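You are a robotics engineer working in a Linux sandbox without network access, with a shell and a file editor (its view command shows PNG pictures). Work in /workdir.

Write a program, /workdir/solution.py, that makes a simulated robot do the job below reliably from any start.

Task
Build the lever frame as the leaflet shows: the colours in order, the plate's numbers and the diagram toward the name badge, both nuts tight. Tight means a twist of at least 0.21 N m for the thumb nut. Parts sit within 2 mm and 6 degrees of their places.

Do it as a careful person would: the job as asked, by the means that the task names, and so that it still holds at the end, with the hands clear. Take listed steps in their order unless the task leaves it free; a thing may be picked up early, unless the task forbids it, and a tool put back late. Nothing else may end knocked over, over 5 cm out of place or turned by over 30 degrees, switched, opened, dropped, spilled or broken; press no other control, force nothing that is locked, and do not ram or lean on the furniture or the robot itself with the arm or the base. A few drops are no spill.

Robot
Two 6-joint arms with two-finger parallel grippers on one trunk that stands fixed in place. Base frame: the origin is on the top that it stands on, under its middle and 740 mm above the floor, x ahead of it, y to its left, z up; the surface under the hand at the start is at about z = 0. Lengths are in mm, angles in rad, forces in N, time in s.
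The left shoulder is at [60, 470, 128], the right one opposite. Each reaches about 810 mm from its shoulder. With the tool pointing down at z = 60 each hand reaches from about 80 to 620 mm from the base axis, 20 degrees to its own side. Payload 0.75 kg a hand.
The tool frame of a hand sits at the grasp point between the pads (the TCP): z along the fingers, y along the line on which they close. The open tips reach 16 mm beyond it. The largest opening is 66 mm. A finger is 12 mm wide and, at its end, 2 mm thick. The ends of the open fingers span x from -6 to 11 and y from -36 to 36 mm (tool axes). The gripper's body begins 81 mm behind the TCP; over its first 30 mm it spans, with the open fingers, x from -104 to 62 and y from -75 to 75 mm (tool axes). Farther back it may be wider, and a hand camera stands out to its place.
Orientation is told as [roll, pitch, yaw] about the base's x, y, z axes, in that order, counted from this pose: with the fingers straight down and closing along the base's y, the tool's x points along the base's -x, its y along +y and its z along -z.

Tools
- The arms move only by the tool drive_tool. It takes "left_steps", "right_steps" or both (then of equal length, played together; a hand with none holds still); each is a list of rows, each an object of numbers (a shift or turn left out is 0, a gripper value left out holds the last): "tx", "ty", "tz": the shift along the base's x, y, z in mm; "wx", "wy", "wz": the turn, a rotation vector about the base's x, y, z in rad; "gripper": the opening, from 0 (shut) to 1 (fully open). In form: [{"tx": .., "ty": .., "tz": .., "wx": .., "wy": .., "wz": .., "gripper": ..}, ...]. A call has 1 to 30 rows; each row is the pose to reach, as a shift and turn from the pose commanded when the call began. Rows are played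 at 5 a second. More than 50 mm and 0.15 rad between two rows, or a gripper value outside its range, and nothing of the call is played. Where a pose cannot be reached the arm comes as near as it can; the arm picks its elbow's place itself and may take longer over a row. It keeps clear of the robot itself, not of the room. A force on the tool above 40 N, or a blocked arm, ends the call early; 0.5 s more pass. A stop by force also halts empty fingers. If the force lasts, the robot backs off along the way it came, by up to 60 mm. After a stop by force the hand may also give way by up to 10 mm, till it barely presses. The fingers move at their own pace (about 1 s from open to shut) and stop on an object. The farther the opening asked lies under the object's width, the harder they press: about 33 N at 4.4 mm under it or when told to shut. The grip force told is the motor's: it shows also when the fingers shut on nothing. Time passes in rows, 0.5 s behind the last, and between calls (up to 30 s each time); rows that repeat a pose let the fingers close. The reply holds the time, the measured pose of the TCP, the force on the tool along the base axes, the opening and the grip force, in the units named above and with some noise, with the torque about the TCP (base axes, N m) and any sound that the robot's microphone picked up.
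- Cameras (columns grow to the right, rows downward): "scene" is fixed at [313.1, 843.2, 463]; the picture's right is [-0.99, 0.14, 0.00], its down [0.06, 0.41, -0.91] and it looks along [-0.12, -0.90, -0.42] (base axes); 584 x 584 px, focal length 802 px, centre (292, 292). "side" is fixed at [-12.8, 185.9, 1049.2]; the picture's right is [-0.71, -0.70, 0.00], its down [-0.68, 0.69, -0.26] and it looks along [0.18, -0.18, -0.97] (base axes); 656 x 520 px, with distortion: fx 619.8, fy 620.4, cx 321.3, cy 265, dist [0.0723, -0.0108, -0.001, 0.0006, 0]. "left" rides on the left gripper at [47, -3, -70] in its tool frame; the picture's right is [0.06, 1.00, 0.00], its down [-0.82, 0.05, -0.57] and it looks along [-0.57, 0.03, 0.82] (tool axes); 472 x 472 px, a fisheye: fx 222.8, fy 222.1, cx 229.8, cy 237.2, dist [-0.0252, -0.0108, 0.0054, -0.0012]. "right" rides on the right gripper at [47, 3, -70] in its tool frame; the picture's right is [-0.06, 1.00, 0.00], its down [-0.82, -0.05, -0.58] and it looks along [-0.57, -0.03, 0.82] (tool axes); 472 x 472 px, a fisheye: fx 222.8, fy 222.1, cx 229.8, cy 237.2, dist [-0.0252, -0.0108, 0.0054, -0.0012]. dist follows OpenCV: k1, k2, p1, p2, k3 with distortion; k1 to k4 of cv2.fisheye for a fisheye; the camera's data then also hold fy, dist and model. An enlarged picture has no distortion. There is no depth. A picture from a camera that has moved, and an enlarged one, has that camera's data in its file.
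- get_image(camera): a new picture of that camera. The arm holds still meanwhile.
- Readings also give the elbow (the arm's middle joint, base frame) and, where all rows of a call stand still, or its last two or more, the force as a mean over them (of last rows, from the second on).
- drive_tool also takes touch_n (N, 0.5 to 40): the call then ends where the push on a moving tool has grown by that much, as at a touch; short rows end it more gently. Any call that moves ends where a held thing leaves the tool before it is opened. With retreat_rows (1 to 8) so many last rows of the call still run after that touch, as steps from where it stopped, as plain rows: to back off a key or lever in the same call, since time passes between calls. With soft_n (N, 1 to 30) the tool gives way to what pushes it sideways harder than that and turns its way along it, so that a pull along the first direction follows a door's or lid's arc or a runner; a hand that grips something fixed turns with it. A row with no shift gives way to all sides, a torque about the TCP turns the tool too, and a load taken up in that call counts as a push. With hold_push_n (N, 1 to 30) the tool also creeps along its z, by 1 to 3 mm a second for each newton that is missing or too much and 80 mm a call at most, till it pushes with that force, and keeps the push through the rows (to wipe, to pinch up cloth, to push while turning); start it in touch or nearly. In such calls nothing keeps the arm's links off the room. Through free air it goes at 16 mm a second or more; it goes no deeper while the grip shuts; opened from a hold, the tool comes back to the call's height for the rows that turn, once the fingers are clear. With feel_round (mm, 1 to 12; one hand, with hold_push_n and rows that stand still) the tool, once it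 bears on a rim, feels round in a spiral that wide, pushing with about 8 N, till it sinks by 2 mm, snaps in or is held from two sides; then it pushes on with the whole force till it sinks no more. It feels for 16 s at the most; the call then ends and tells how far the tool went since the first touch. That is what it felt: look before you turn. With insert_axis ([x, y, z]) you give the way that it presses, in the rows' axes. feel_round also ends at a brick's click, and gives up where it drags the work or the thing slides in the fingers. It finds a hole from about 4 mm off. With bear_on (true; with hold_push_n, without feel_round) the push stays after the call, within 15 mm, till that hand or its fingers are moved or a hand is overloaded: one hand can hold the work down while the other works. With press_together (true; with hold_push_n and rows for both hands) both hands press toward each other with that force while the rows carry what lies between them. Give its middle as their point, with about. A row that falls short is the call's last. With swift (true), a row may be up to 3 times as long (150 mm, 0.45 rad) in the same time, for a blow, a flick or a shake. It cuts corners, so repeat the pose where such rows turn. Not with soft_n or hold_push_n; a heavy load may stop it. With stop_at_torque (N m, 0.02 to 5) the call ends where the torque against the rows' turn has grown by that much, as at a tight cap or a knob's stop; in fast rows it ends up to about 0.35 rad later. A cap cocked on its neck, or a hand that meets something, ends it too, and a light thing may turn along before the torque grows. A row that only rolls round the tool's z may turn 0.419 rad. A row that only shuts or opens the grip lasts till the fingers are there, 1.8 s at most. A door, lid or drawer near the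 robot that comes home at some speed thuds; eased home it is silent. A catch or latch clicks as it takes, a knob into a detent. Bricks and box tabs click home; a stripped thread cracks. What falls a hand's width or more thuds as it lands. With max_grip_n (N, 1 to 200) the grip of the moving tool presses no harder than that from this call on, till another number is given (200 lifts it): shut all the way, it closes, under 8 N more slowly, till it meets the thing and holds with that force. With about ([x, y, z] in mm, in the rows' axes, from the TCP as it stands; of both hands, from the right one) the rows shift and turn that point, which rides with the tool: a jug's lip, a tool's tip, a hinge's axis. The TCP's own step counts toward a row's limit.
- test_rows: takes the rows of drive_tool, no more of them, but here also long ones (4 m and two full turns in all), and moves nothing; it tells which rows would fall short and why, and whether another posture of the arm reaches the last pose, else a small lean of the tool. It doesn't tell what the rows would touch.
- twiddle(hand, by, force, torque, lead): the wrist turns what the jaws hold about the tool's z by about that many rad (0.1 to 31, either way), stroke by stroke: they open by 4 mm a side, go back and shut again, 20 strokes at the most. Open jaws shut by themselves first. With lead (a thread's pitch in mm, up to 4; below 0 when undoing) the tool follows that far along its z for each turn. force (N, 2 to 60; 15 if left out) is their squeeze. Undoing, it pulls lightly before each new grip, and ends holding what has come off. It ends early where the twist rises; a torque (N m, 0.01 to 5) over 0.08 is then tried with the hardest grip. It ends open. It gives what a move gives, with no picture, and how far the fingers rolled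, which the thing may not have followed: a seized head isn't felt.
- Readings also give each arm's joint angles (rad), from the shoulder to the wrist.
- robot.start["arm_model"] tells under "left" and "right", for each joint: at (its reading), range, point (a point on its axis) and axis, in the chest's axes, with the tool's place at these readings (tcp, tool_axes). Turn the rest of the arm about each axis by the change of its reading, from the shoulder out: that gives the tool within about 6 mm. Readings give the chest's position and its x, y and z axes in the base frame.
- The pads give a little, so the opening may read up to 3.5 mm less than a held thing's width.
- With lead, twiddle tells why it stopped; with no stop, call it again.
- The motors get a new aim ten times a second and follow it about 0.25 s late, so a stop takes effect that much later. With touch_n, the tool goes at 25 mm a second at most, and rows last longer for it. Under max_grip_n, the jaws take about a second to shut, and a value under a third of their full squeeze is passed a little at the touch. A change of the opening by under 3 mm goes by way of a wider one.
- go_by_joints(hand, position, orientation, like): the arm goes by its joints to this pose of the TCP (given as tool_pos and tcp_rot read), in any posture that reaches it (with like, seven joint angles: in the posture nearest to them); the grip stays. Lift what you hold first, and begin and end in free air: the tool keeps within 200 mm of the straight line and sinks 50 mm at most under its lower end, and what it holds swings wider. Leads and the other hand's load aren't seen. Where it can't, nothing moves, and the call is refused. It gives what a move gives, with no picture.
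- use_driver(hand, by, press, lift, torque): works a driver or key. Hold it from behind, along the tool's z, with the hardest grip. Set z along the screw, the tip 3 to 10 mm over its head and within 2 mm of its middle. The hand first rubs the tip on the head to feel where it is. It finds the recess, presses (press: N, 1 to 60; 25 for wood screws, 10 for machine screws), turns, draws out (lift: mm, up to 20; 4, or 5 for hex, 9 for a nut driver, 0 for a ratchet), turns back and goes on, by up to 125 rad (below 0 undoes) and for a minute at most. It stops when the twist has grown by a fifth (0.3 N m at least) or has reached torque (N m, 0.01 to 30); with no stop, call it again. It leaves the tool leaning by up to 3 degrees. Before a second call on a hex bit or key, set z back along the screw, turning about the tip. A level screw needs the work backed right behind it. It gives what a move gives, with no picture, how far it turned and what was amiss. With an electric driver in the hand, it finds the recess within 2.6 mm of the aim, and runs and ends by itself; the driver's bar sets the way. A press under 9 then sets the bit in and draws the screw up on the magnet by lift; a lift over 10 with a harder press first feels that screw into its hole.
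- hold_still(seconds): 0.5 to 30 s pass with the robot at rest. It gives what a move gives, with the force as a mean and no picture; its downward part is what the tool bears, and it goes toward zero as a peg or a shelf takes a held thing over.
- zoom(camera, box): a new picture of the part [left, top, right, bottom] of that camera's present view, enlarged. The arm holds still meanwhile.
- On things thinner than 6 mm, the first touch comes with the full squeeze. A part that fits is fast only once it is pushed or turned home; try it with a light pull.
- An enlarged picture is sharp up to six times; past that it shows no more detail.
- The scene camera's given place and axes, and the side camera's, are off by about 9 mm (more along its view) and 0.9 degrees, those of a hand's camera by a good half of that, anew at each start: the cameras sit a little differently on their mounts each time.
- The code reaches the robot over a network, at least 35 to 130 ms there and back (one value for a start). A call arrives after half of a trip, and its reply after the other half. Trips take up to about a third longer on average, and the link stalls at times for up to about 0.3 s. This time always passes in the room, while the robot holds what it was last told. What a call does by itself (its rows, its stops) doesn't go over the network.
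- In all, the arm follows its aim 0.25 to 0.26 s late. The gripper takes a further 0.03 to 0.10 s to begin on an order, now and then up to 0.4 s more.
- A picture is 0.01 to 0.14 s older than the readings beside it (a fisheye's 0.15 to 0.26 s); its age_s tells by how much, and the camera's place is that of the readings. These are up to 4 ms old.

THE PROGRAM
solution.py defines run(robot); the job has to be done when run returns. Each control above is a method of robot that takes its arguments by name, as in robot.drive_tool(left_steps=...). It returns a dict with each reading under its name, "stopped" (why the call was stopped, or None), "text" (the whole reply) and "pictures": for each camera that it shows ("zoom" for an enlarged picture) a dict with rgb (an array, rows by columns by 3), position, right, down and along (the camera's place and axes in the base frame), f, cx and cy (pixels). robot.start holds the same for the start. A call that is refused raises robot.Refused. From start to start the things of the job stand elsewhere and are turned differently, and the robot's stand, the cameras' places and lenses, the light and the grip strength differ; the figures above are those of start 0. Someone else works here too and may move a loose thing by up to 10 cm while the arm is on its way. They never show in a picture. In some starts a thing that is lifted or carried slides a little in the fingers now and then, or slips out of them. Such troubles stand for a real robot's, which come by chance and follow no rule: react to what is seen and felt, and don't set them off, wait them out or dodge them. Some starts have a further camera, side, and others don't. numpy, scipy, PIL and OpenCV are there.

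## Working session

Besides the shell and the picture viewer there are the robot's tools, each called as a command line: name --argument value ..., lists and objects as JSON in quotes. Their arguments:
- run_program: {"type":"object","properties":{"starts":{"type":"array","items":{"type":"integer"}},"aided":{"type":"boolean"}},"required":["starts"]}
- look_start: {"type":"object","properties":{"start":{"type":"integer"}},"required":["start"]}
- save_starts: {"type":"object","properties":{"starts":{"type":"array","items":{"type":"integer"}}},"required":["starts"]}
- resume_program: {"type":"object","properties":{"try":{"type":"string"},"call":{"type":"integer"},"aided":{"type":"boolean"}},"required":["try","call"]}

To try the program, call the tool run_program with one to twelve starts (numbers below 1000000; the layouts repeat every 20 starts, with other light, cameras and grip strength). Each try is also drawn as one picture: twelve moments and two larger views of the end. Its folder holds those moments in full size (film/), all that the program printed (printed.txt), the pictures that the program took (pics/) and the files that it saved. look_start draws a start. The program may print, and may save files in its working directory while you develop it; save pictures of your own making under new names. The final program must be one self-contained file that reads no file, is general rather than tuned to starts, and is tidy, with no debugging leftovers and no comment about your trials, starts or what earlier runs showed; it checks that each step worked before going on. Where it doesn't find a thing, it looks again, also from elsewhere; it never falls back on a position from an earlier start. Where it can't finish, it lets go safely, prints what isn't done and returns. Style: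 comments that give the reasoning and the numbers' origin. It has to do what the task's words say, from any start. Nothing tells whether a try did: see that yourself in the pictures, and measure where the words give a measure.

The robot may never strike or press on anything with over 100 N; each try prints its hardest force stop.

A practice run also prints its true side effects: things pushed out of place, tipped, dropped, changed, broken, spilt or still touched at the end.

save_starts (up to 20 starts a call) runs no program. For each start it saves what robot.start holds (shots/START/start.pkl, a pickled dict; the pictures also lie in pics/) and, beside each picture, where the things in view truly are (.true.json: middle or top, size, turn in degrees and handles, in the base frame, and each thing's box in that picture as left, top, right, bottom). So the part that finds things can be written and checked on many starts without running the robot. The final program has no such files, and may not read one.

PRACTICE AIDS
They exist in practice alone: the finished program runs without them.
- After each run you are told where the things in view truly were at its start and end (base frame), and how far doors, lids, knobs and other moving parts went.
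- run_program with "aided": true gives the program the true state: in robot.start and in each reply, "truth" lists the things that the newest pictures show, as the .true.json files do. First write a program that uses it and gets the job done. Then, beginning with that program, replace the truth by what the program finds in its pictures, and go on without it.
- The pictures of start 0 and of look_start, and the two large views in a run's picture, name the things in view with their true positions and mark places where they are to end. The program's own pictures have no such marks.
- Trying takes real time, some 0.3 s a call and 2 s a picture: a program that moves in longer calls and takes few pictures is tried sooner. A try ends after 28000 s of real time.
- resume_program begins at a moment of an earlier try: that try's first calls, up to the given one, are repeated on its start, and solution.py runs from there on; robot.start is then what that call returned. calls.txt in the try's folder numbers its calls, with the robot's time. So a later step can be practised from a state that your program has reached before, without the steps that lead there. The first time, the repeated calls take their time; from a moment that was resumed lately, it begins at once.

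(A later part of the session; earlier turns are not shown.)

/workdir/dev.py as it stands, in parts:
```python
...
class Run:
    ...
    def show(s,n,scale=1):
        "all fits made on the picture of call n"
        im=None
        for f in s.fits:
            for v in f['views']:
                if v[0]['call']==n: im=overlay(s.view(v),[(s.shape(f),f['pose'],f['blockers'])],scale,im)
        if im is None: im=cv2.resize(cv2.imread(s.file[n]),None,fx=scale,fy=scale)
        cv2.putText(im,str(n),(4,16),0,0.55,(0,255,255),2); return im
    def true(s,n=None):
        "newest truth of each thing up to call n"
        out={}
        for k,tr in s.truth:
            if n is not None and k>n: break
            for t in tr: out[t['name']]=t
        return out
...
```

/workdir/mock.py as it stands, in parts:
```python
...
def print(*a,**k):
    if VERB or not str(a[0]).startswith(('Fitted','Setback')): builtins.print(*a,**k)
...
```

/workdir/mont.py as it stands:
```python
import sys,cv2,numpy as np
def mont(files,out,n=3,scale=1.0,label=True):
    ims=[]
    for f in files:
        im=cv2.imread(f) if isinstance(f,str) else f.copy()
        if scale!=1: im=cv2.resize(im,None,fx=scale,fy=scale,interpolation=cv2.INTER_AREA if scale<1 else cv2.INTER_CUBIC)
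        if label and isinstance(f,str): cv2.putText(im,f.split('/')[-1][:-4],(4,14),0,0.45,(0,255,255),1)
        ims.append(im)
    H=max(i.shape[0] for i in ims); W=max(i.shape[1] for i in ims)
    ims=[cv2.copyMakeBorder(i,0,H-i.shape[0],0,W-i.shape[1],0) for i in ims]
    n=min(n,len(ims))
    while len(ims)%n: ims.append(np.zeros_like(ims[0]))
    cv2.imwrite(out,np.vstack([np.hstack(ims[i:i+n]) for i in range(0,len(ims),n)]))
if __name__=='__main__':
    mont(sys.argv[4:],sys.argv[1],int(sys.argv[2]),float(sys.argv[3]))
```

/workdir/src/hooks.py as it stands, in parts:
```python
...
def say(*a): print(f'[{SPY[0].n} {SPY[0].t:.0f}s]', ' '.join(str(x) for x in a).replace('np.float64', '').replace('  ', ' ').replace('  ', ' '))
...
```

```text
7s]  s 0.03 27.2 [-0.8 0.2 -0.3 0.4 -0.6 -0.2]
[722 1223s]  s 0.05 28.9 [ 0.4 0.2 -0.4 0.5 -0.2 -0.6]
[724 1228s]  s 0.04 29.4 [ 0.5 0.3 -0.5 0.4 -0.2 -0.4]
[726 1234s]  s 0.0 27.6 [ 0. 0. -0.2 0.5 -0.5 -0.6]
[728 1240s]  s 0.03 27.1 [-0.8 -0. -0.8 0.5 -0.7 -0.5]
[730 1246s]  s -0.04 27.3 [-0.3 0.1 0. 0.4 -0.6 -0. ]
[732 1252s]  s 0.05 29.2 [ 1. 0.2 0. 0.4 -0.3 -0.4]
[734 1258s]  s 0.05 29.2 [ 0.3 0.2 -0.2 0.5 -0.4 -0.7]
[736 1264s]  s 0.05 27.0 [ 1.1 0.2 0. 0.4 -0.3 -0.5]
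[741 1269s]  base 0.87 70 [ 0. -0.2 0. -0. -0.1 -0. ]
[741 1269s] CONFIRM nut 0.88 [ 0. 0.3 -2.5 0.3 0.3 -7.7] -2.4
[741 1269s] nut z 59.3
[745 1278s]  s 0.03 27.1 [ 1. 0.1 0.5 0.4 -0.3 -0.4]
[747 1284s]  s 0.04 28.9 [ 1. -0.3 -0.2 0.3 -0.3 -0.6]
[749 1289s]  s 0.03 29.4 [ 0.7 0.1 0.3 0.4 -0.4 -0.5]
[751 1295s]  s 0.0 27.4 [ 0.9 0.1 -0.7 0.4 -0.4 -0.8]
[753 1301s]  s -0.02 28.8 [-0.2 0.1 -0.9 0.5 -0.7 -0.3]
[755 1306s]  s 0.01 29.4 [ 0.4 0. -0.7 0.5 -0.5 -0.3]
[757 1312s]  s 0.01 27.4 [-0.2 0.3 -1.1 0.5 -0.6 -0.3]
[759 1318s]  s -0.04 28.3 [-0.4 0.2 -0.4 0.7 -0.7 -0.3]
[761 1324s]  s 0.06 29.3 [ 0.2 0.7 0.5 0.6 -0.6 -0.8]
[763 1331s]  s 0.14 29.1 [-0.1 0.9 -0.3 0.7 -0.5 -1.1]
[767 1334s]  base 0.84 70 [ 0. -0.4 -0.5 -0.1 0.2 0. ]
[767 1334s] CONFIRM nut 0.89 [ 0. 1.1 -0.7 0.1 -0. 5.8] -0.7
[767 1334s] nut z 58.6
[770 1339s]  t 30 -0.01 27.1 [-0.3 -0.4 0.1 0.1 0.1 0.1]
[771 1340s]  t 27 0.2 26.7 [-0.5 -0.3 0.1 0.2 0.2 -1.8]
[772 1340s]  t 24 0.32 26.7 [-0.5 -0.2 0. 0.2 0.1 -2.5]
[773 1341s]  t 21 0.39 26.7 [-0.5 -0.1 0. 0.2 0.1 -3.1]
[777 1344s]  base 0.85 74 [ 0.5 -0.1 0.5 0. -0.2 -0.3]
[777 1344s] CONFIRM nut 0.86 [0. 0.7 0.7 0.6 0.6 2.5] 0.9
checkpoint nut call 778 t 1345.9
Fitted: the right nut
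[778 1346s] STEP set_diagram diagram
[780 1350s]  wide 0.69 0.81
[780 1350s] check diagram 0.81 [ 1.9 -0.5 13.8 0.2 -0.1 -0.7]
[783 1354s] gap 4.1 [ 1.2 0. 1.8 -0.5 0.4 0.5]
[788 1363s]  wide 0.54 0.88
[788 1363s] sight diagram 0.88 [ -2.6 -0.1 -12.8 0.1 0.3 -0.1] 4.0
[789 1363s]  base 0.8 249 [-1.2 1.3 -0. 0. 0.1 0.2]
[791 1365s] sight diagram 0.88 [ 0.3 -0.6 -0.2 -0.1 -0.1 -0.2] 4.0
[792 1365s]  base 0.81 308 [-0.2 -0.1 0. 0. 0. 0. ]
[796 1374s] sight diagram 0.88 [-0.1 -0.4 0.3 -0.4 -0.1 0.1] 4.0
[797 1374s]  base 0.77 250 [ 0.1 0.4 0. 0. -0. -0. ]
[797 1374s] SEAT diagram [-0.4 -0.9 2.6 -0.4 0.2 0.4]
[801 1378s]  base 0.76 250 [ 0. 0.1 0. 0. -0. -0. ]
[801 1378s] CONFIRM diagram 0.92 [-0. -0.8 0.7 0.3 0. 0.1] 0.7
Fitted: the diagram
The lever frame is built.
calls 807 time 1390.3 real 1988

start 42: the program ran to its end; ended at 1444 s after 869 calls; force stops 4, the hardest at 42 N; side effects: none; picture: runs/029_start42/film.png
truly, at the start (base frame, mm): lever frame base middle [269.0, 43.0, 36.0], turned -75.0 degrees; yellow signal lever middle [323.0, 330.0, 67.0], turned -90.0 degrees; red signal lever middle [237.0, 386.0, 67.0], turned -90.0 degrees; blue signal lever middle [323.0, 274.0, 67.0], turned -90.0 degrees; black signal lever middle [237.0, 330.0, 67.0], turned -90.0 degrees; brown signal lever middle [323.0, 386.0, 67.0], turned -90.0 degrees; white signal lever middle [237.0, 274.0, 67.0], turned -90.0 degrees; slotted plate middle [285.0, -285.0, 21.0], turned -90.0 degrees; spacer pillar middle [205.0, -170.0, 23.0], turned -90.0 degrees; spacer pillar middle [205.0, -220.0, 23.0], turned -90.0 degrees; track diagram middle [375.0, -285.0, 60.0], turned -90.0 degrees; thumb nut middle [208.0, -325.0, 13.0], turned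 90.0 degrees; thumb nut middle [208.0, -390.0, 13.0], turned 90.0 degrees; fittings board middle [290.0, -285.0, 10.0], turned -90.0 degrees; lever frame leaflet middle [500.0, 50.0, 133.0], turned -90.0 degrees; lever board middle [280.0, 330.0, 7.0], turned -90.0 degrees
truly, at the end (base frame, mm): lever frame base middle [267.0, 44.0, 36.0], turned -77.0 degrees; yellow signal lever middle [232.0, 113.0, 79.0], turned -77.0 degrees; red signal lever middle [239.0, 84.0, 79.0], turned -77.0 degrees; blue signal lever middle [246.0, 54.0, 79.0], turned -77.0 degrees; black signal lever middle [253.0, 25.0, 79.0], turned -77.0 degrees; brown signal lever middle [259.0, -4.0, 79.0], turned -77.0 degrees; white signal lever middle [267.0, -33.0, 79.0], turned -77.0 degrees; slotted plate middle [249.0, 41.0, 55.0], turned -77.0 degrees; spacer pillar middle [221.0, 159.0, 35.0], turned -143.0 degrees; spacer pillar middle [277.0, -79.0, 35.0], turned -8.0 degrees; track diagram middle [310.0, 54.0, 72.0], turned -77.0 degrees; thumb nut middle [221.0, 159.0, 64.0], turned 14.0 degrees; thumb nut middle [277.0, -79.0, 64.0], turned 149.0 degrees; fittings board middle [290.0, -285.0, 10.0], turned -90.0 degrees; lever board middle [280.0, 331.0, 7.0], turned -90.0 degrees; lever frame leaflet middle [500.0, 50.0, 133.0], turned -90.0 degrees
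0.5 -0.4 0.6 0. -0. -0.8]
[795 1343s]  t 10 0.13 28.4 [-0.5 -0.4 0.6 0.1 -0. -0.8]
[796 1344s]  t 7 0.08 28.4 [-0.5 -0.5 0.4 0. -0.1 -0.8]
[797 1345s]  t 4 0.04 28.4 [-0.4 -0.5 0.4 0.2 -0.1 -0.6]
[798 1346s]  t 1 0.08 28.4 [-0.4 -0.5 0.4 0.1 -0.1 -0.9]
[799 1346s]  t -2 -0.01 28.4 [-0.2 -0.7 0.5 0.1 -0.1 -0.6]
[800 1347s]  t -4 0.07 28.4 [-0.2 -0.8 0.5 0.1 -0.2 -0.7]
[801 1348s]  t -7 0.05 28.4 [-0.2 -0.8 0.5 0.1 -0.2 -0.6]
[802 1349s]  t -10 0.01 28.4 [-0.5 -0.8 0.5 0.1 -0.3 -0.3]
[803 1350s]  t -13 0.09 28.4 [-0.6 -0.8 0.5 0.1 -0.3 -0.5]
[804 1351s]  t -16 0.08 28.4 [-0.6 -0.8 0.5 0.1 -0.3 -0.8]
[805 1352s]  t -19 0.06 28.4 [-0.5 -0.9 0.3 0.2 -0.4 -0.7]
[806 1352s]  t -22 0.02 28.4 [-0.5 -1. 0.4 0.2 -0.4 -0.3]
[807 1353s]  t -24 0.05 28.5 [-0.6 -1. 0.3 0. -0.4 -0.5]
[808 1354s]  t -27 0.07 28.5 [-0.6 -1. 0.4 0.1 -0.5 -0.6]
[812 1357s]  base 0.87 73 [ 0. -0.3 -0.2 0. 0.1 -0. ]
[812 1357s] CONFIRM nut 0.88 [ 0.2 0.3 0.1 0.6 0.2 13.2] 0.3
[812 1357s] nut z 58.7
[815 1364s]  s 0.04 29.2 [-0.6 -1. -0.2 0.2 -0.7 -0.7]
[817 1370s]  s 0.02 27.0 [ 0.1 -0.1 0.3 0.3 -0.4 -0.5]
[819 1376s]  s 0.33 28.5 [-1.4 0.2 0. 0.3 -0.8 -2.3]
[823 1379s]  base 0.87 69 [ 0.6 -0.6 0. -0. 0. -0.3]
[823 1379s] CONFIRM nut 0.89 [ 0.4 0.3 -0.6 0.6 0.1 6.2] -0.4
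[823 1379s] nut z 58.1
[827 1385s]  t 30 0.01 26.9 [-0.3 0.1 2.5 -0.3 0.3 -0.2]
[828 1386s]  t 27 0.22 26.9 [-0.5 0.1 2.5 -0.2 0.3 -1.6]
[829 1387s]  t 24 0.32 26.8 [-0.6 0.3 2.5 -0.1 0.2 -2.5]
[830 1388s]  t 21 0.32 26.9 [-0.7 0.3 2.5 -0. 0.2 -2.8]
[831 1389s]  t 19 0.44 26.9 [-0.5 0.3 2.6 0.1 0.1 -3.2]
[835 1392s]  wide 0.73 0.86
[835 1392s]  base 0.86 76 [ 0.1 -0.3 -0.1 -0.1 -0.3 -0.1]
[835 1392s] CONFIRM nut 0.87 [-0. 0.3 0.1 0.5 -0.4 0.7] 0.3
checkpoint nut call 836 t 1393.4
Fitted: the right nut
[836 1393s] STEP set_diagram diagram
[838 1398s] check diagram 0.82 [ 0.1 -1.1 1.1 -0.1 -0. -0.1]
[841 1402s] gap 3.8 [-0.5 0.3 1.3 -0.1 0.4 0.2]
[846 1411s] sight diagram 0.85 [ 0.2 0.2 0.8 0.5 0.1 -0.1] 3.8
[847 1411s]  base 0.76 296 [0.5 2.5 1.7 0.2 0.5 0. ]
[849 1413s] sight diagram 0.86 [ 0. -0.5 0.1 0. -0. 0.2] 3.8
[850 1413s]  base 0.75 324 [ 0.2 0.1 -0. 0.1 0. 0. ]
[858 1426s] sight diagram 0.9 [-0. -0. 0. -0.4 0. -0.1] 3.8
[859 1426s]  base 0.73 276 [ 0.2 0.2 -0.6 0. -0. 0.1]
[859 1426s] SEAT diagram [-0.7 -0.6 2.5 -0.4 0.5 0.2]
[863 1430s]  base 0.74 282 [-0.1 -0. -0. 0. 0. -0. ]
[863 1430s] CONFIRM diagram 0.92 [-0.3 -0.5 0.6 0.5 0.3 0. ] 1.0
Fitted: the diagram
The lever frame is built.
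calls 869 time 1443.8 real 2063

start 44: the program ran to its end; ended at 523 s after 350 calls; force stops 0; side effects: none; picture: runs/029_start44/film.png
truly, at the start (base frame, mm): lever frame base middle [271.0, 31.0, 36.0], turned -86.0 degrees; yellow signal lever middle [304.0, 323.0, 67.0], turned -75.0 degrees; red signal lever middle [206.0, 355.0, 67.0], turned -75.0 degrees; blue signal lever middle [318.0, 269.0, 67.0], turned -75.0 degrees; black signal lever middle [220.0, 301.0, 67.0], turned -75.0 degrees; brown signal lever middle [289.0, 377.0, 67.0], turned -75.0 degrees; white signal lever middle [235.0, 247.0, 67.0], turned -75.0 degrees; slotted plate middle [285.0, -285.0, 21.0], turned -90.0 degrees; spacer pillar middle [205.0, -170.0, 23.0], turned -90.0 degrees; spacer pillar middle [205.0, -220.0, 23.0], turned -90.0 degrees; track diagram middle [375.0, -285.0, 60.0], turned -90.0 degrees; thumb nut middle [208.0, -325.0, 13.0], turned 90.0 degrees; thumb nut middle [208.0, -390.0, 13.0], turned 90.0 degrees; lever frame leaflet middle [500.0, 51.0, 133.0], turned -90.0 degrees; lever board middle [262.0, 312.0, 7.0], turned -75.0 degrees; fittings board middle [290.0, -285.0, 10.0], turned -90.0 degrees
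truly, at the end (base frame, mm): lever frame base middle [229.0, 7.0, 39.0], turned -85.0 degrees; yellow signal lever middle [190.0, 80.0, 83.0], turned -85.0 degrees; red signal lever middle [203.0, 19.0, 80.0], turned -76.0 degrees; blue signal lever middle [162.0, 7.0, 34.0], turned -68.0 degrees; black signal lever middle [226.0, -11.0, 86.0], turned -85.0 degrees; brown signal lever middle [47.0, -132.0, 9.0], turned -80.0 degrees; white signal lever middle [232.0, -67.0, 87.0], turned -85.0 degrees; slotted plate middle [153.0, -44.0, 42.0], turned -96.0 degrees; spacer pillar middle [200.0, 127.0, 36.0], turned -176.0 degrees; spacer pillar middle [222.0, -116.0, 41.0], turned 14.0 degrees; track diagram middle [375.0, -285.0, 60.0], turned -90.0 degrees; thumb nut middle [208.0, -325.0, 13.0], turned 90.0 degrees; thumb nut middle [208.0, -390.0, 13.0], turned 90.0 degrees; fittings board middle [290.0, -285.0, 10.0], turned -90.0 degrees; lever board middle [262.0, 312.0, 7.0], turned -75.0 degrees; lever frame leaflet middle [501.0, 50.0, 133.0], turned -90.0 degrees
0.5] 25.8
Setback: the plate is not seen in the fingers
checkpoint trouble300 call 301 t 446.6
[301 447s] TROUBLE the plate is not seen in the fingers ('thought', array([256., 26., 73., 1., 0., -87.]), 'true', [([260.0, 22.0, 116.0], -90.0, 57)], 'base', [([269.0, 30.0, 36.0], -85.0, 0)])
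[307 457s] sight plate 0.15 [ 0. 0. 1.3 -0. 1. 0. ] 5.3
[308 457s]  wide 0.18 0.26
[308 457s] sight plate 0.26 [-3.5 3.6 26.4 -0.1 22.1 -2.6] 5.3
Setback: the plate is not seen in the fingers
checkpoint trouble308 call 309 t 458.4
[309 458s] TROUBLE the plate is not seen in the fingers ('thought', array([163., -53., 45., 1., 1., -93.]), 'true', [([177.0, -47.0, 89.0], -104.0, 90)], 'base', [([229.0, 7.0, 39.0], -85.0, 1)])
[315 468s] sight plate 0.15 [-0. 0.1 1.4 -0. 1.5 0.1] 2.7
[316 468s] sight plate 0.2 [-0.3 0.2 1.7 -0. 1.6 0. ] 2.7
Setback: the plate is not seen in the fingers
checkpoint trouble316 call 317 t 469.7
[317 470s] TROUBLE the plate is not seen in the fingers ('thought', array([141., -54., 33., -1., 1., -87.]), 'true', [([143.0, -43.0, 72.0], -88.0, 89)], 'base', [([229.0, 7.0, 39.0], -85.0, 1)])
[323 480s]  wide 0.1 0.19
[323 480s] sight plate 0.19 [-4.1 -5. -9.9 -0.3 -7.3 1.4] 2.7
[324 480s]  wide 0.18 0.27
[324 480s] sight plate 0.27 [ 0.6 7.9 -2.4 -0.9 5.2 -2.1] 2.7
Setback: the plate is not seen in the fingers
checkpoint trouble324 call 325 t 481.4
[325 481s] TROUBLE the plate is not seen in the fingers ('thought', array([146., -51., 34., -0., -0., -88.]), 'true', [([149.0, -39.0, 71.0], -90.0, 89)], 'base', [([229.0, 7.0, 39.0], -85.0, 1)])
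[330 490s] sight plate 0.13 [ 0.2 -0.4 1.5 -0. 0.6 0.2] 2.7
[331 490s]  wide 0.17 0.25
[331 490s] sight plate 0.25 [-4.9 8.3 14. -2.3 11.1 -3.1] 2.7
Setback: the plate is not seen in the fingers
checkpoint trouble331 call 332 t 491.6
[332 492s] TROUBLE the plate is not seen in the fingers ('thought', array([148., -53., 35., 0., -0., -89.]), 'true', [([151.0, -40.0, 72.0], -91.0, 89)], 'base', [([229.0, 7.0, 39.0], -85.0, 1)])
[337 500s] sight plate 0.13 [ 0.4 -0.1 -2.3 -0. -1.3 0.1] 2.7
[338 500s] sight plate 0.18 [-0.1 -0.2 -0.7 -0. -0.2 0. ] 2.7
Setback: the plate is not seen in the fingers
checkpoint trouble338 call 339 t 502.0
[339 502s] TROUBLE the plate is not seen in the fingers ('thought', array([149., -51., 37., -0., 0., -90.]), 'true', [([153.0, -39.0, 72.0], -91.0, 89)], 'base', [([229.0, 7.0, 39.0], -85.0, 1)])
Not done: the plate, the left nut, the right nut, the diagram
calls 350 time 523.1 real 876
```

```bash
cd /workdir; for s in 32 33 34 35 36 37 38 39 40 41 42 44; do echo "== $s"; grep -B2 -m2 "TROUBLE" runs/029_start$s/printed.txt | grep -v "^checkpoint\|^Setback\|^--" | sed 's/(the readings are from after the stop)//; s/; the commanded pose is now the measured one//' | cut -c1-330; done
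```

```text
== 32
[312 458s] TROUBLE the plate catches on a stud ('thought', array([280., 52., 55., 1., 1., -76.]), 'true', [([274.0, 53.0, 58.0], -76.0, 2)], 'base', [([292.0, 59.0, 36.0], -76.0, 0)])
[318 468s] TROUBLE the right arm: it fell short ('thought', array([275., 43., 119., -4., -2., -78.]), 'true', [([270.0, 49.0, 137.0], -74.0, 35), ([269.0, 40.0, 104.0], -78.0, 21)], 'base', [([294.0, 30.0, 63.0], -74.0, 10), ([295.0, 38.0, 36.0], -75.0, 0)])
== 33
[145 204s] TROUBLE the black lever does not sit in its place ('thought', array([278., 20., 5., 2., -3., -91.]), 'true', [([269.0, 21.0, 79.0], -91.0, 0)], 'base', [([287.0, 35.0, 36.0], -91.0, 0)])
== 34
[65 94s] TROUBLE the left arm: stopped in row 9 (left hand): the held thing left the tool ('thought', array([289., 287., 153., -0., -2., -80.]), 'true', [([307.0, 343.0, 98.0], -80.0, 0), ([289.0, 387.0, 42.0], -78.0, 63)], 'base', [([286.0, 59.0, 36.0], -82.0, 0)])
[119 299s] TROUBLE the left arm: it fell short ('thought', array([ 170., 19., 25., -4., -0., -114.]), 'true', [([165.0, 11.0, 87.0], 63.0, 10), ([172.0, 27.0, 84.0], -110.0, 12)], 'base', [([286.0, 59.0, 36.0], -82.0, 0)])
== 35
== 36
[338 496s] TROUBLE the left arm: stopped in row 1 (left hand): the held thing left the tool ('thought', array([166., 15., 37., -0., -0., -81.]), 'true', [([133.0, 26.0, 15.0], 122.0, 146), ([210.0, -384.0, 13.0], 91.0, 0), ([122.0, 29.0, 7.0], 127.0, 180)], 'base', [([286.0, 68.0, 36.0], -85.0, 0)])
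[357 520s] TROUBLE the left arm: stopped in row 2 (left hand): the force on the tool passed its limit at 40 N  ('thought', array([122., 27., -8., 0., 0., 22.]), 'true', [([122.0, 29.0, 7.0], 127.0, 180), ([210.0, -384.0, 13.0], 91.0, 0)], 'base', [([286.0, 68.0, 36.0], -85.0, 0)])
== 37
== 38
[146 204s] TROUBLE the black lever does not sit in its place ('thought', array([277., 39., 5., 2., -3., -98.]), 'true', [([270.0, 45.0, 79.0], -98.0, 0)], 'base', [([290.0, 57.0, 36.0], -98.0, 0)])
== 39
[64 96s] TROUBLE the left arm: stopped in row 10 (left hand): the held thing left the tool ('thought', array([291., 265., 150., -1., -2., -93.]), 'true', [([316.0, 343.0, 99.0], -81.0, 0), ([307.0, 391.0, 34.0], -81.0, 72)], 'base', [([294.0, 43.0, 36.0], -98.0, 0)])
[81 171s] TROUBLE the brown lever is not where it was ('thought', array([305., 336., 26., -78., 61., 70.]), 'true', [([307.0, 391.0, 34.0], -81.0, 72)], 'base', [([294.0, 43.0, 36.0], -98.0, 0)])
== 40
[326 468s] TROUBLE the right arm: stopped in row 5 (right hand): the force on the tool passed its limit at 42 N  ('thought', array([148., -45., 17., 2., -0., 0.]), 'true', [([149.0, -50.0, 14.0], 101.0, 62), ([208.0, -390.0, 13.0], 90.0, 0)], 'base', [([268.0, 33.0, 36.0], -85.0, 0)])
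[335 486s] TROUBLE the nut is not seen in the fingers ('thought', array([ 166., 14., 27., -1., -4., -180.]), 'true', [([162.0, 8.0, 16.0], -29.0, 92), ([208.0, -390.0, 13.0], 90.0, 0)], 'base', [([268.0, 33.0, 36.0], -85.0, 0)])
== 41
[85 126s] TROUBLE the left arm: stopped in row 8 (left hand): the held thing left the tool ('thought', array([214., 348., 154., 0., -1., -81.]), 'true', [([217.0, 383.0, 99.0], -83.0, 0), ([214.0, 382.0, 67.0], -83.0, 0)], 'base', [([297.0, 57.0, 36.0], -77.0, 0)])
[202 333s] TROUBLE the left arm: stopped in row 3 (left hand): the force on the tool passed its limit at 40 N  ('thought', array([295., -27., 45., -1., -7., -77.]), 'true', [([297.0, -21.0, 91.0], -78.0, 6)], 'base', [([297.0, 57.0, 36.0], -77.0, 0)])
== 42
[72 108s] TROUBLE the left arm: stopped in row 2 (left hand): the force on the tool passed its limit at 42 N  ('thought', array([239., 106., 42., -1., -7., -76.]), 'true', [([234.0, 111.0, 90.0], -76.0, 6)], 'base', [([269.0, 43.0, 36.0], -75.0, 0)])
[187 284s] TROUBLE the left arm: stopped in row 2 (left hand): the force on the tool passed its limit at 42 N  ('thought', array([270., -9., 44., -1., -7., -76.]), 'true', [([264.0, -5.0, 90.0], -79.0, 7)], 'base', [([269.0, 43.0, 36.0], -75.0, 0)])
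== 44
[301 447s] TROUBLE the plate is not seen in the fingers ('thought', array([256., 26., 73., 1., 0., -87.]), 'true', [([260.0, 22.0, 116.0], -90.0, 57)], 'base', [([269.0, 30.0, 36.0], -85.0, 0)])
[309 458s] TROUBLE the plate is not seen in the fingers ('thought', array([163., -53., 45., 1., 1., -93.]), 'true', [([177.0, -47.0, 89.0], -104.0, 90)], 'base', [([229.0, 7.0, 39.0], -85.0, 1)])
```

```bash
cd /workdir && cat > lg.sh <<'E'
#!/bin/bash
# lg.sh RUN from to : log lines between these calls
f=runs/$1/say.txt; [ -f $f ] || f=runs/$1/printed.txt
awk -v a=$2 -v b=$3 '/^\[[0-9]+ /{n=substr($1,2)+0; if(n>=a&&n<=b) print}' $f | sed 's/(the readings are from after the stop)//; s/; the commanded pose is now the measured one//; s/array//' | cut -c1-${W:-200}
E
chmod +x lg.sh; echo 32; ./lg.sh 029_start32 278 322; echo 44; ./lg.sh 029_start44 268 301
```

```text
32
[280 416s] sight plate 0.89 [-1.4 -0.4 -0.2 -0.1 0. 0.5] 49.4
[281 416s]  base 0.96 151 [ 0.2 -0.3 -0.1 -0.1 -0.2 -0. ]
[283 418s] sight plate 0.88 [ 0.1 0.1 -0. -0. -0. -0. ] 49.4
[286 421s] over [ -0.3 -0.3 142.1 0.1 0.3 -0. ]
[288 424s] sight plate 0.86 [-0.1 -0.1 -0.1 -0. -0.1 -0. ] 49.4
[288 424s] ON [ 1.3 -1.1 135.9 -0. 0. -0.1] -3.0
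[291 428s] sight plate 0.79 [-0. 0. -0.1 -0.2 -0.1 0. ] 49.4
[292 428s]  base 0.9 171 [-0.2 0.2 -0.8 0. 0.1 -0. ]
[301 438s] over [ 1. -0.9 72.7 -0.1 -0.1 -0.1]
[303 441s] sight plate 0.8 [-0. 0.2 -0.4 -0.1 -0.4 -0.2] 49.4
[303 441s] ON [ 0.9 -0.4 66.2 -0.1 -0.3 -0.2] -5.0
[305 443s] sight plate 0.78 [ 0. 0.1 1. -0.1 1. -0.1] 49.4
[305 443s] LEDGE 0 [ 1. -0.1 55.7 0.1 1.3 -0.1] 58.8
[307 448s] sight plate 0.82 [-0. 0.2 -0.1 -0. -0.1 -0.2] 49.4
[307 448s] LEDGE 1.5 [ 1. -1.1 58. 0.4 0.1 0.1] 58.4
[309 452s] sight plate 0.82 [-0. 0.2 1. -0. 1. -0.1] 49.4
[309 452s] LEDGE 2.5 [ 1. -1.3 55.7 0.4 1.2 0.2] 58.7
[311 457s] sight plate 0.82 [-0.1 0.1 0.6 0.1 0.6 -0.1] 49.4
[311 457s] LEDGE 3.5 [ 0.8 -1.1 55.8 0.6 1.1 0.2] 58.6
[312 458s] TROUBLE the plate catches on a stud ('thought', ([280., 52., 55., 1., 1., -76.]), 'true', [([274.0, 53.0, 58.0], -76.0, 2)], 'base', [([292.0, 59.0, 36.0], -76.0, 0)])
[318 468s] TROUBLE the right arm: it fell short ('thought', ([275., 43., 119., -4., -2., -78.]), 'true', [([270.0, 49.0, 137.0], -74.0, 35), ([269.0, 40.0, 104.0], -78.0, 21)], 'base', [([294.0, 30.0,
44
[272 412s] sight plate 0.87 [-1.2 -0.2 -4.9 -0.1 -4.4 0.1] 49.4
[273 412s]  base 0.96 149 [ 0. 0.5 -0.6 0.1 -0.2 -0.1]
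[275 415s] sight plate 0.88 [-0.1 -0.1 -0.1 -0.1 -0. 0. ] 49.4
[282 422s] over [ 0.1 -0.4 142.3 0.3 0.1 0.2]
[284 425s] sight plate 0.87 [ 0. -0. -0.1 -0.1 -0.1 0. ] 49.4
[284 425s] ON [ 2. 1. 132.3 -0. -0.2 0.1] -6.3
[287 430s]  wide 0.49 0.83
[287 430s] sight plate 0.83 [ 2.2 0.3 18.9 0.7 18.1 -0.2] 49.2
[288 430s]  base 0.96 133 [ 0.2 -0.8 -0.5 -0.1 -0. 0. ]
[297 442s] over [ 2.3 4.7 74.7 0.5 -0.3 -1.2]
[299 445s] sight plate 0.4 [-1.1 -0. 0.4 0. -0.7 -0.1] 25.8
[300 445s] sight plate 0.46 [-0.2 -0.2 1. 0. 1.5 -0.5] 25.8
[301 447s] TROUBLE the plate is not seen in the fingers ('thought', ([256., 26., 73., 1., 0., -87.]), 'true', [([260.0, 22.0, 116.0], -90.0, 57)], 'base', [([269.0, 30.0, 36.0], -85.0, 0)])
```

```bash
cd /workdir && python3 - <<'E'
from dev import *
r=Run('029_start32'); ims=[cv2.resize(r.show(n),(400,400)) for n in (291,303,305,311)]
for n in (288,291,301,303,305,307,309,311):
    t=r.true(n); p=[v for k,v in t.items() if 'plate' in k][0]; print(n,p['centre'],p['yaw'],p['tilt'],[ (v['centre'],v['tilt']) for k,v in t.items() if 'base' in k or 'pillar' in k])
r=Run('029_start44'); ims+=[cv2.resize(r.show(n),(400,400)) for n in (272,284,287,299)]
for n in (272,275,284,285,286,287,297,299):
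    t=r.true(n); p=[v for k,v in t.items() if 'plate' in k][0]; print(n,p['centre'],p['yaw'],p['tilt'])
mont(ims,'v/a.png',4)
E
```

```text
288 [275.0, 54.0, 139.0] -76.0 0 [([292.0, 59.0, 36.0], 0), ([304.0, -64.0, 35.0], 0)]
291 [275.0, 53.0, 85.0] -76.0 0 [([292.0, 59.0, 36.0], 0), ([304.0, -64.0, 35.0], 0)]
301 [274.0, 52.0, 75.0] -76.0 0 [([292.0, 59.0, 36.0], 0), ([304.0, -64.0, 35.0], 0)]
303 [274.0, 53.0, 68.0] -76.0 1 [([292.0, 59.0, 36.0], 0), ([304.0, -64.0, 35.0], 0)]
305 [275.0, 54.0, 58.0] -76.0 1 [([292.0, 59.0, 36.0], 0), ([304.0, -64.0, 35.0], 0)]
307 [274.0, 53.0, 60.0] -76.0 1 [([292.0, 59.0, 36.0], 0), ([304.0, -64.0, 35.0], 0)]
309 [274.0, 53.0, 58.0] -76.0 2 [([292.0, 59.0, 36.0], 0), ([304.0, -64.0, 35.0], 0)]
311 [273.0, 53.0, 58.0] -76.0 2 [([292.0, 59.0, 36.0], 0), ([304.0, -64.0, 35.0], 0)]
272 [224.0, 31.0, 158.0] -86.0 4
275 [256.0, 31.0, 150.0] -86.0 0
284 [256.0, 28.0, 135.0] -86.0 0
285 [257.0, 25.0, 116.0] -86.0 19
286 [257.0, 26.0, 116.0] -86.0 19
287 [257.0, 26.0, 116.0] -86.0 19
297 [260.0, 21.0, 116.0] -90.0 56
299 [260.0, 21.0, 116.0] -90.0 56
```

View /workdir/v/a.png

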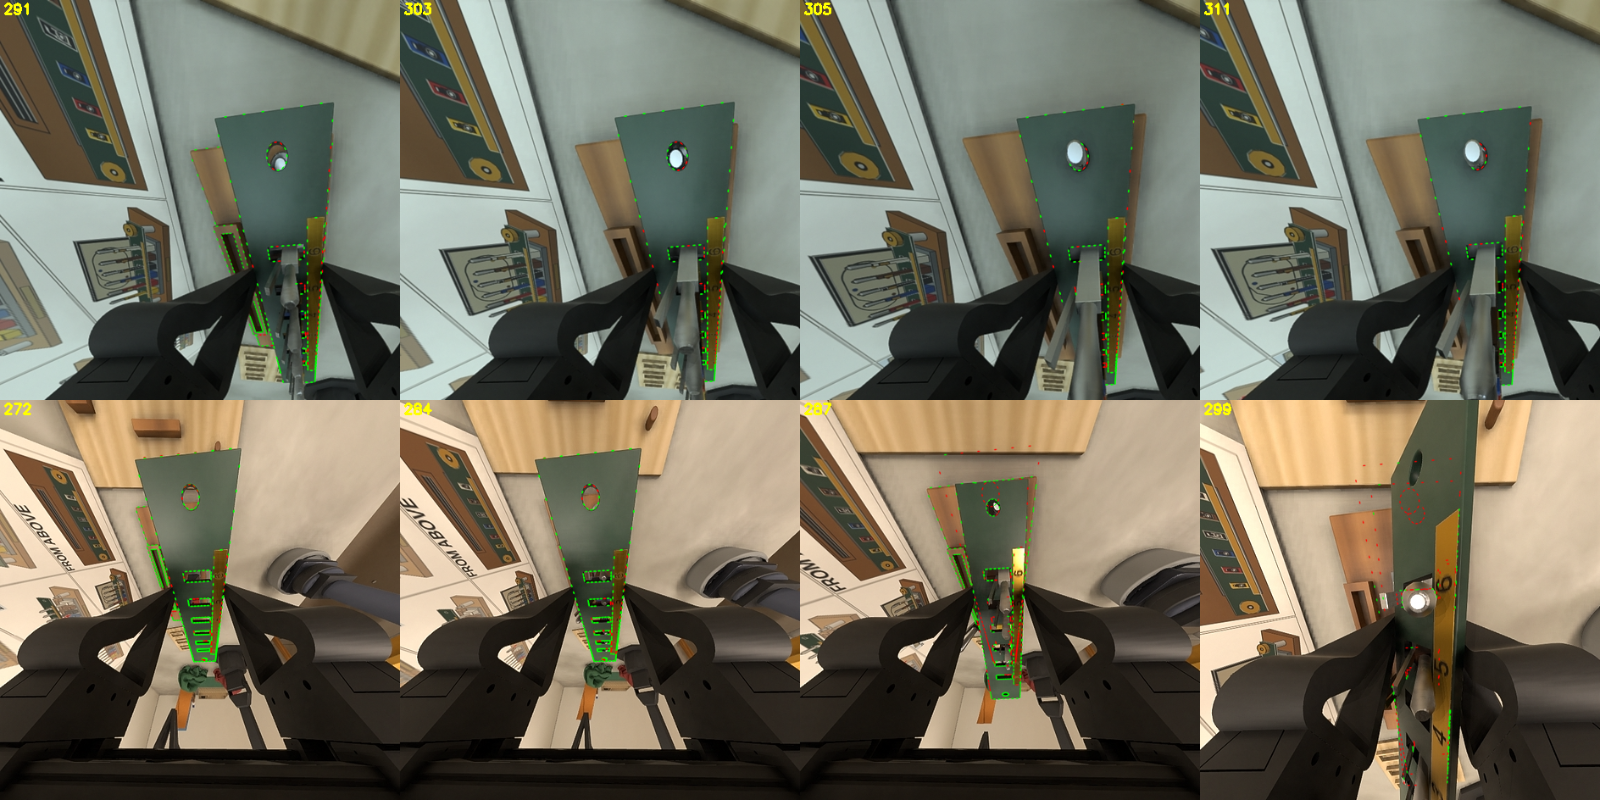

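```bash
cd /workdir && echo 40; ./lg.sh 029_start40 305 326; echo 33; ./lg.sh 029_start33 122 146;  echo 42; ./lg.sh 029_start42 55 72; echo 34; ./lg.sh 029_start34 66 119; python3 - <<'E'
from dev import *
r=Run('029_start40')
for n in range(312,327):
    t=[v for k,tr in r.truth if k==n for v in tr if 'nut' in v['name'] and v['centre'][1]>-380]
    if t: print(n,t[0]['centre'],t[0]['yaw'],t[0]['tilt'])
E
```

```text
40
[307 445s] check nut 0.91 [-0.7 0.9 -0.3 -0.1 -0.1 -0.3]
[317 456s] gap 26.8 [ 1.3 -1.2 0.8 -0.1 0. -0.6]
[321 462s] sight nut 0.89 [ 0.1 0. -0.4 -0.3 -0.5 7.7] 26.7
[326 468s] TROUBLE the right arm: stopped in row 5 (right hand): the force on the tool passed its limit at 42 N  ('thought', ([148., -45., 17., 2., -0., 0.]), 'true', [([149.0, -50.0, 14.0], 101.0, 62
33
[123 173s] check black lever 0.86 [-1.2 -0.7 2.2 -0.2 0.2 -0.2]
[127 178s] gap 4.9 [ 0.3 0.3 -0.1 -0.1 0.3 0.2]
[132 190s] sight black lever 0.94 [-0.6 0.1 -0.2 1. -0.1 -0.2] 4.9
[133 190s]  base 0.84 372 [ 0.1 0.4 -0.5 -0. 0. 0.1]
[139 199s]  wide 0.73 0.91
[139 199s] sight black lever 0.91 [ 1.7 4.3 -9.9 1.2 -1.1 0.1] 4.9
[140 199s]  base 0.79 344 [ 0.1 -0.1 0.3 0. 0. -0. ]
[140 199s] SEAT black lever [ 1.1 3.9 -9.5 1.5 -1.5 -0. ]
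[144 202s]  base 0.8 490 [-0.3 0.2 0.2 0. -0. -0.1]
[144 202s]  wide 0.8 0.95
[144 202s] CONFIRM black lever 0.95 [ 1.3 5.1 -13.6 3.6 -0.7 -0. ] -12.2
[145 204s] TROUBLE the black lever does not sit in its place ('thought', ([278., 20., 5., 2., -3., -91.]), 'true', [([269.0, 21.0, 79.0], -91.0, 0)], 'base', [([287.0, 35.0, 36.0], -91.0, 0)])
42
[59 90s] gap 4.8 [-0.7 -0.3 -0.3 0. -0.1 0.4]
[64 99s] sight yellow lever 0.68 [ 1.3 -5.6 2. -1.9 -0.4 -0.4] 4.6
[65 99s]  base 0.82 452 [-0.3 -0.2 -0.1 0.1 0.1 -0. ]
[72 108s] TROUBLE the left arm: stopped in row 2 (left hand): the force on the tool passed its limit at 42 N  ('thought', ([239., 106., 42., -1., -7., -76.]), 'true', [([234.0, 111.0, 90.0], -76.0, 6)
34
[70 100s] check blue lever 0.93 [-0.2 0. 1.5 -0.2 0.1 -0.1]
[71 100s] check black lever 0.93 [-1.6 -0.7 -0.3 -0. 0.1 0.3]
[72 100s] check white lever 0.97 [ 0.2 -0.1 -1.5 0.1 -0.1 0.3]
[73 100s]  wide 0.69 0.85
[73 100s] check red lever 0.85 [-2.5 0. -1.1 -0.4 2.4 0.5]
[74 100s]  wide 0.54 0.68
[74 100s] check brown lever 0.68 [-1.4 1. 0.7 1. 1.9 -0.6]
[83 202s]   turned 0.69 0.57
[83 202s]  spot lever 1 0.81 113 -> 0.69 0.66 92 [309. 329. 26. -41. -75. -73.]
[83 202s] FOUND yellow lever [308.7 328.6 26.4 -41.1 -75.5 -72.8]
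[85 236s] check brown lever 0.69 [ 0.2 -0. 0.9 0.1 -0. -0.3]
[89 242s] gap 4.8 [ 0. -0.7 0.2 0.3 -0.6 0.4]
[93 254s] sight brown lever 0.99 [-0.1 0.6 1.1 1.3 -0.1 -0.3] 4.8
[103 267s]  wide 0.52 0.71
[103 267s] check yellow lever 0.71 [ -4.9 -0.7 6.7 -5.1 -10.4 9.4]
[106 273s] gap 9.9 [ 0.1 -1.9 -0.7 0.1 0.2 -0.9]
[119 299s] TROUBLE the left arm: it fell short ('thought', ([ 170., 19., 25., -4., -0., -114.]), 'true', [([165.0, 11.0, 87.0], 63.0, 10), ([172.0, 27.0, 84.0], -110.0, 12)], 'base', [([286.0, 59.0, 3
312 [208.0, -325.0, 13.0] 90.0 0
313 [208.0, -325.0, 13.0] 90.0 0
314 [208.0, -325.0, 13.0] 90.0 0
315 [208.0, -325.0, 13.0] 90.0 0
316 [208.0, -325.0, 13.0] 90.0 0
317 [207.0, -326.0, 13.0] 97.0 0
318 [208.0, -326.0, 28.0] 98.0 0
319 [208.0, -325.0, 44.0] 98.0 0
320 [151.0, -52.0, 37.0] 83.0 0
321 [151.0, -52.0, 37.0] 83.0 0
322 [150.0, -52.0, 12.0] 89.0 51
323 [150.0, -52.0, 12.0] 89.0 52
324 [150.0, -51.0, 12.0] 89.0 52
325 [149.0, -51.0, 14.0] 100.0 61
326 [149.0, -50.0, 14.0] 101.0 62
```

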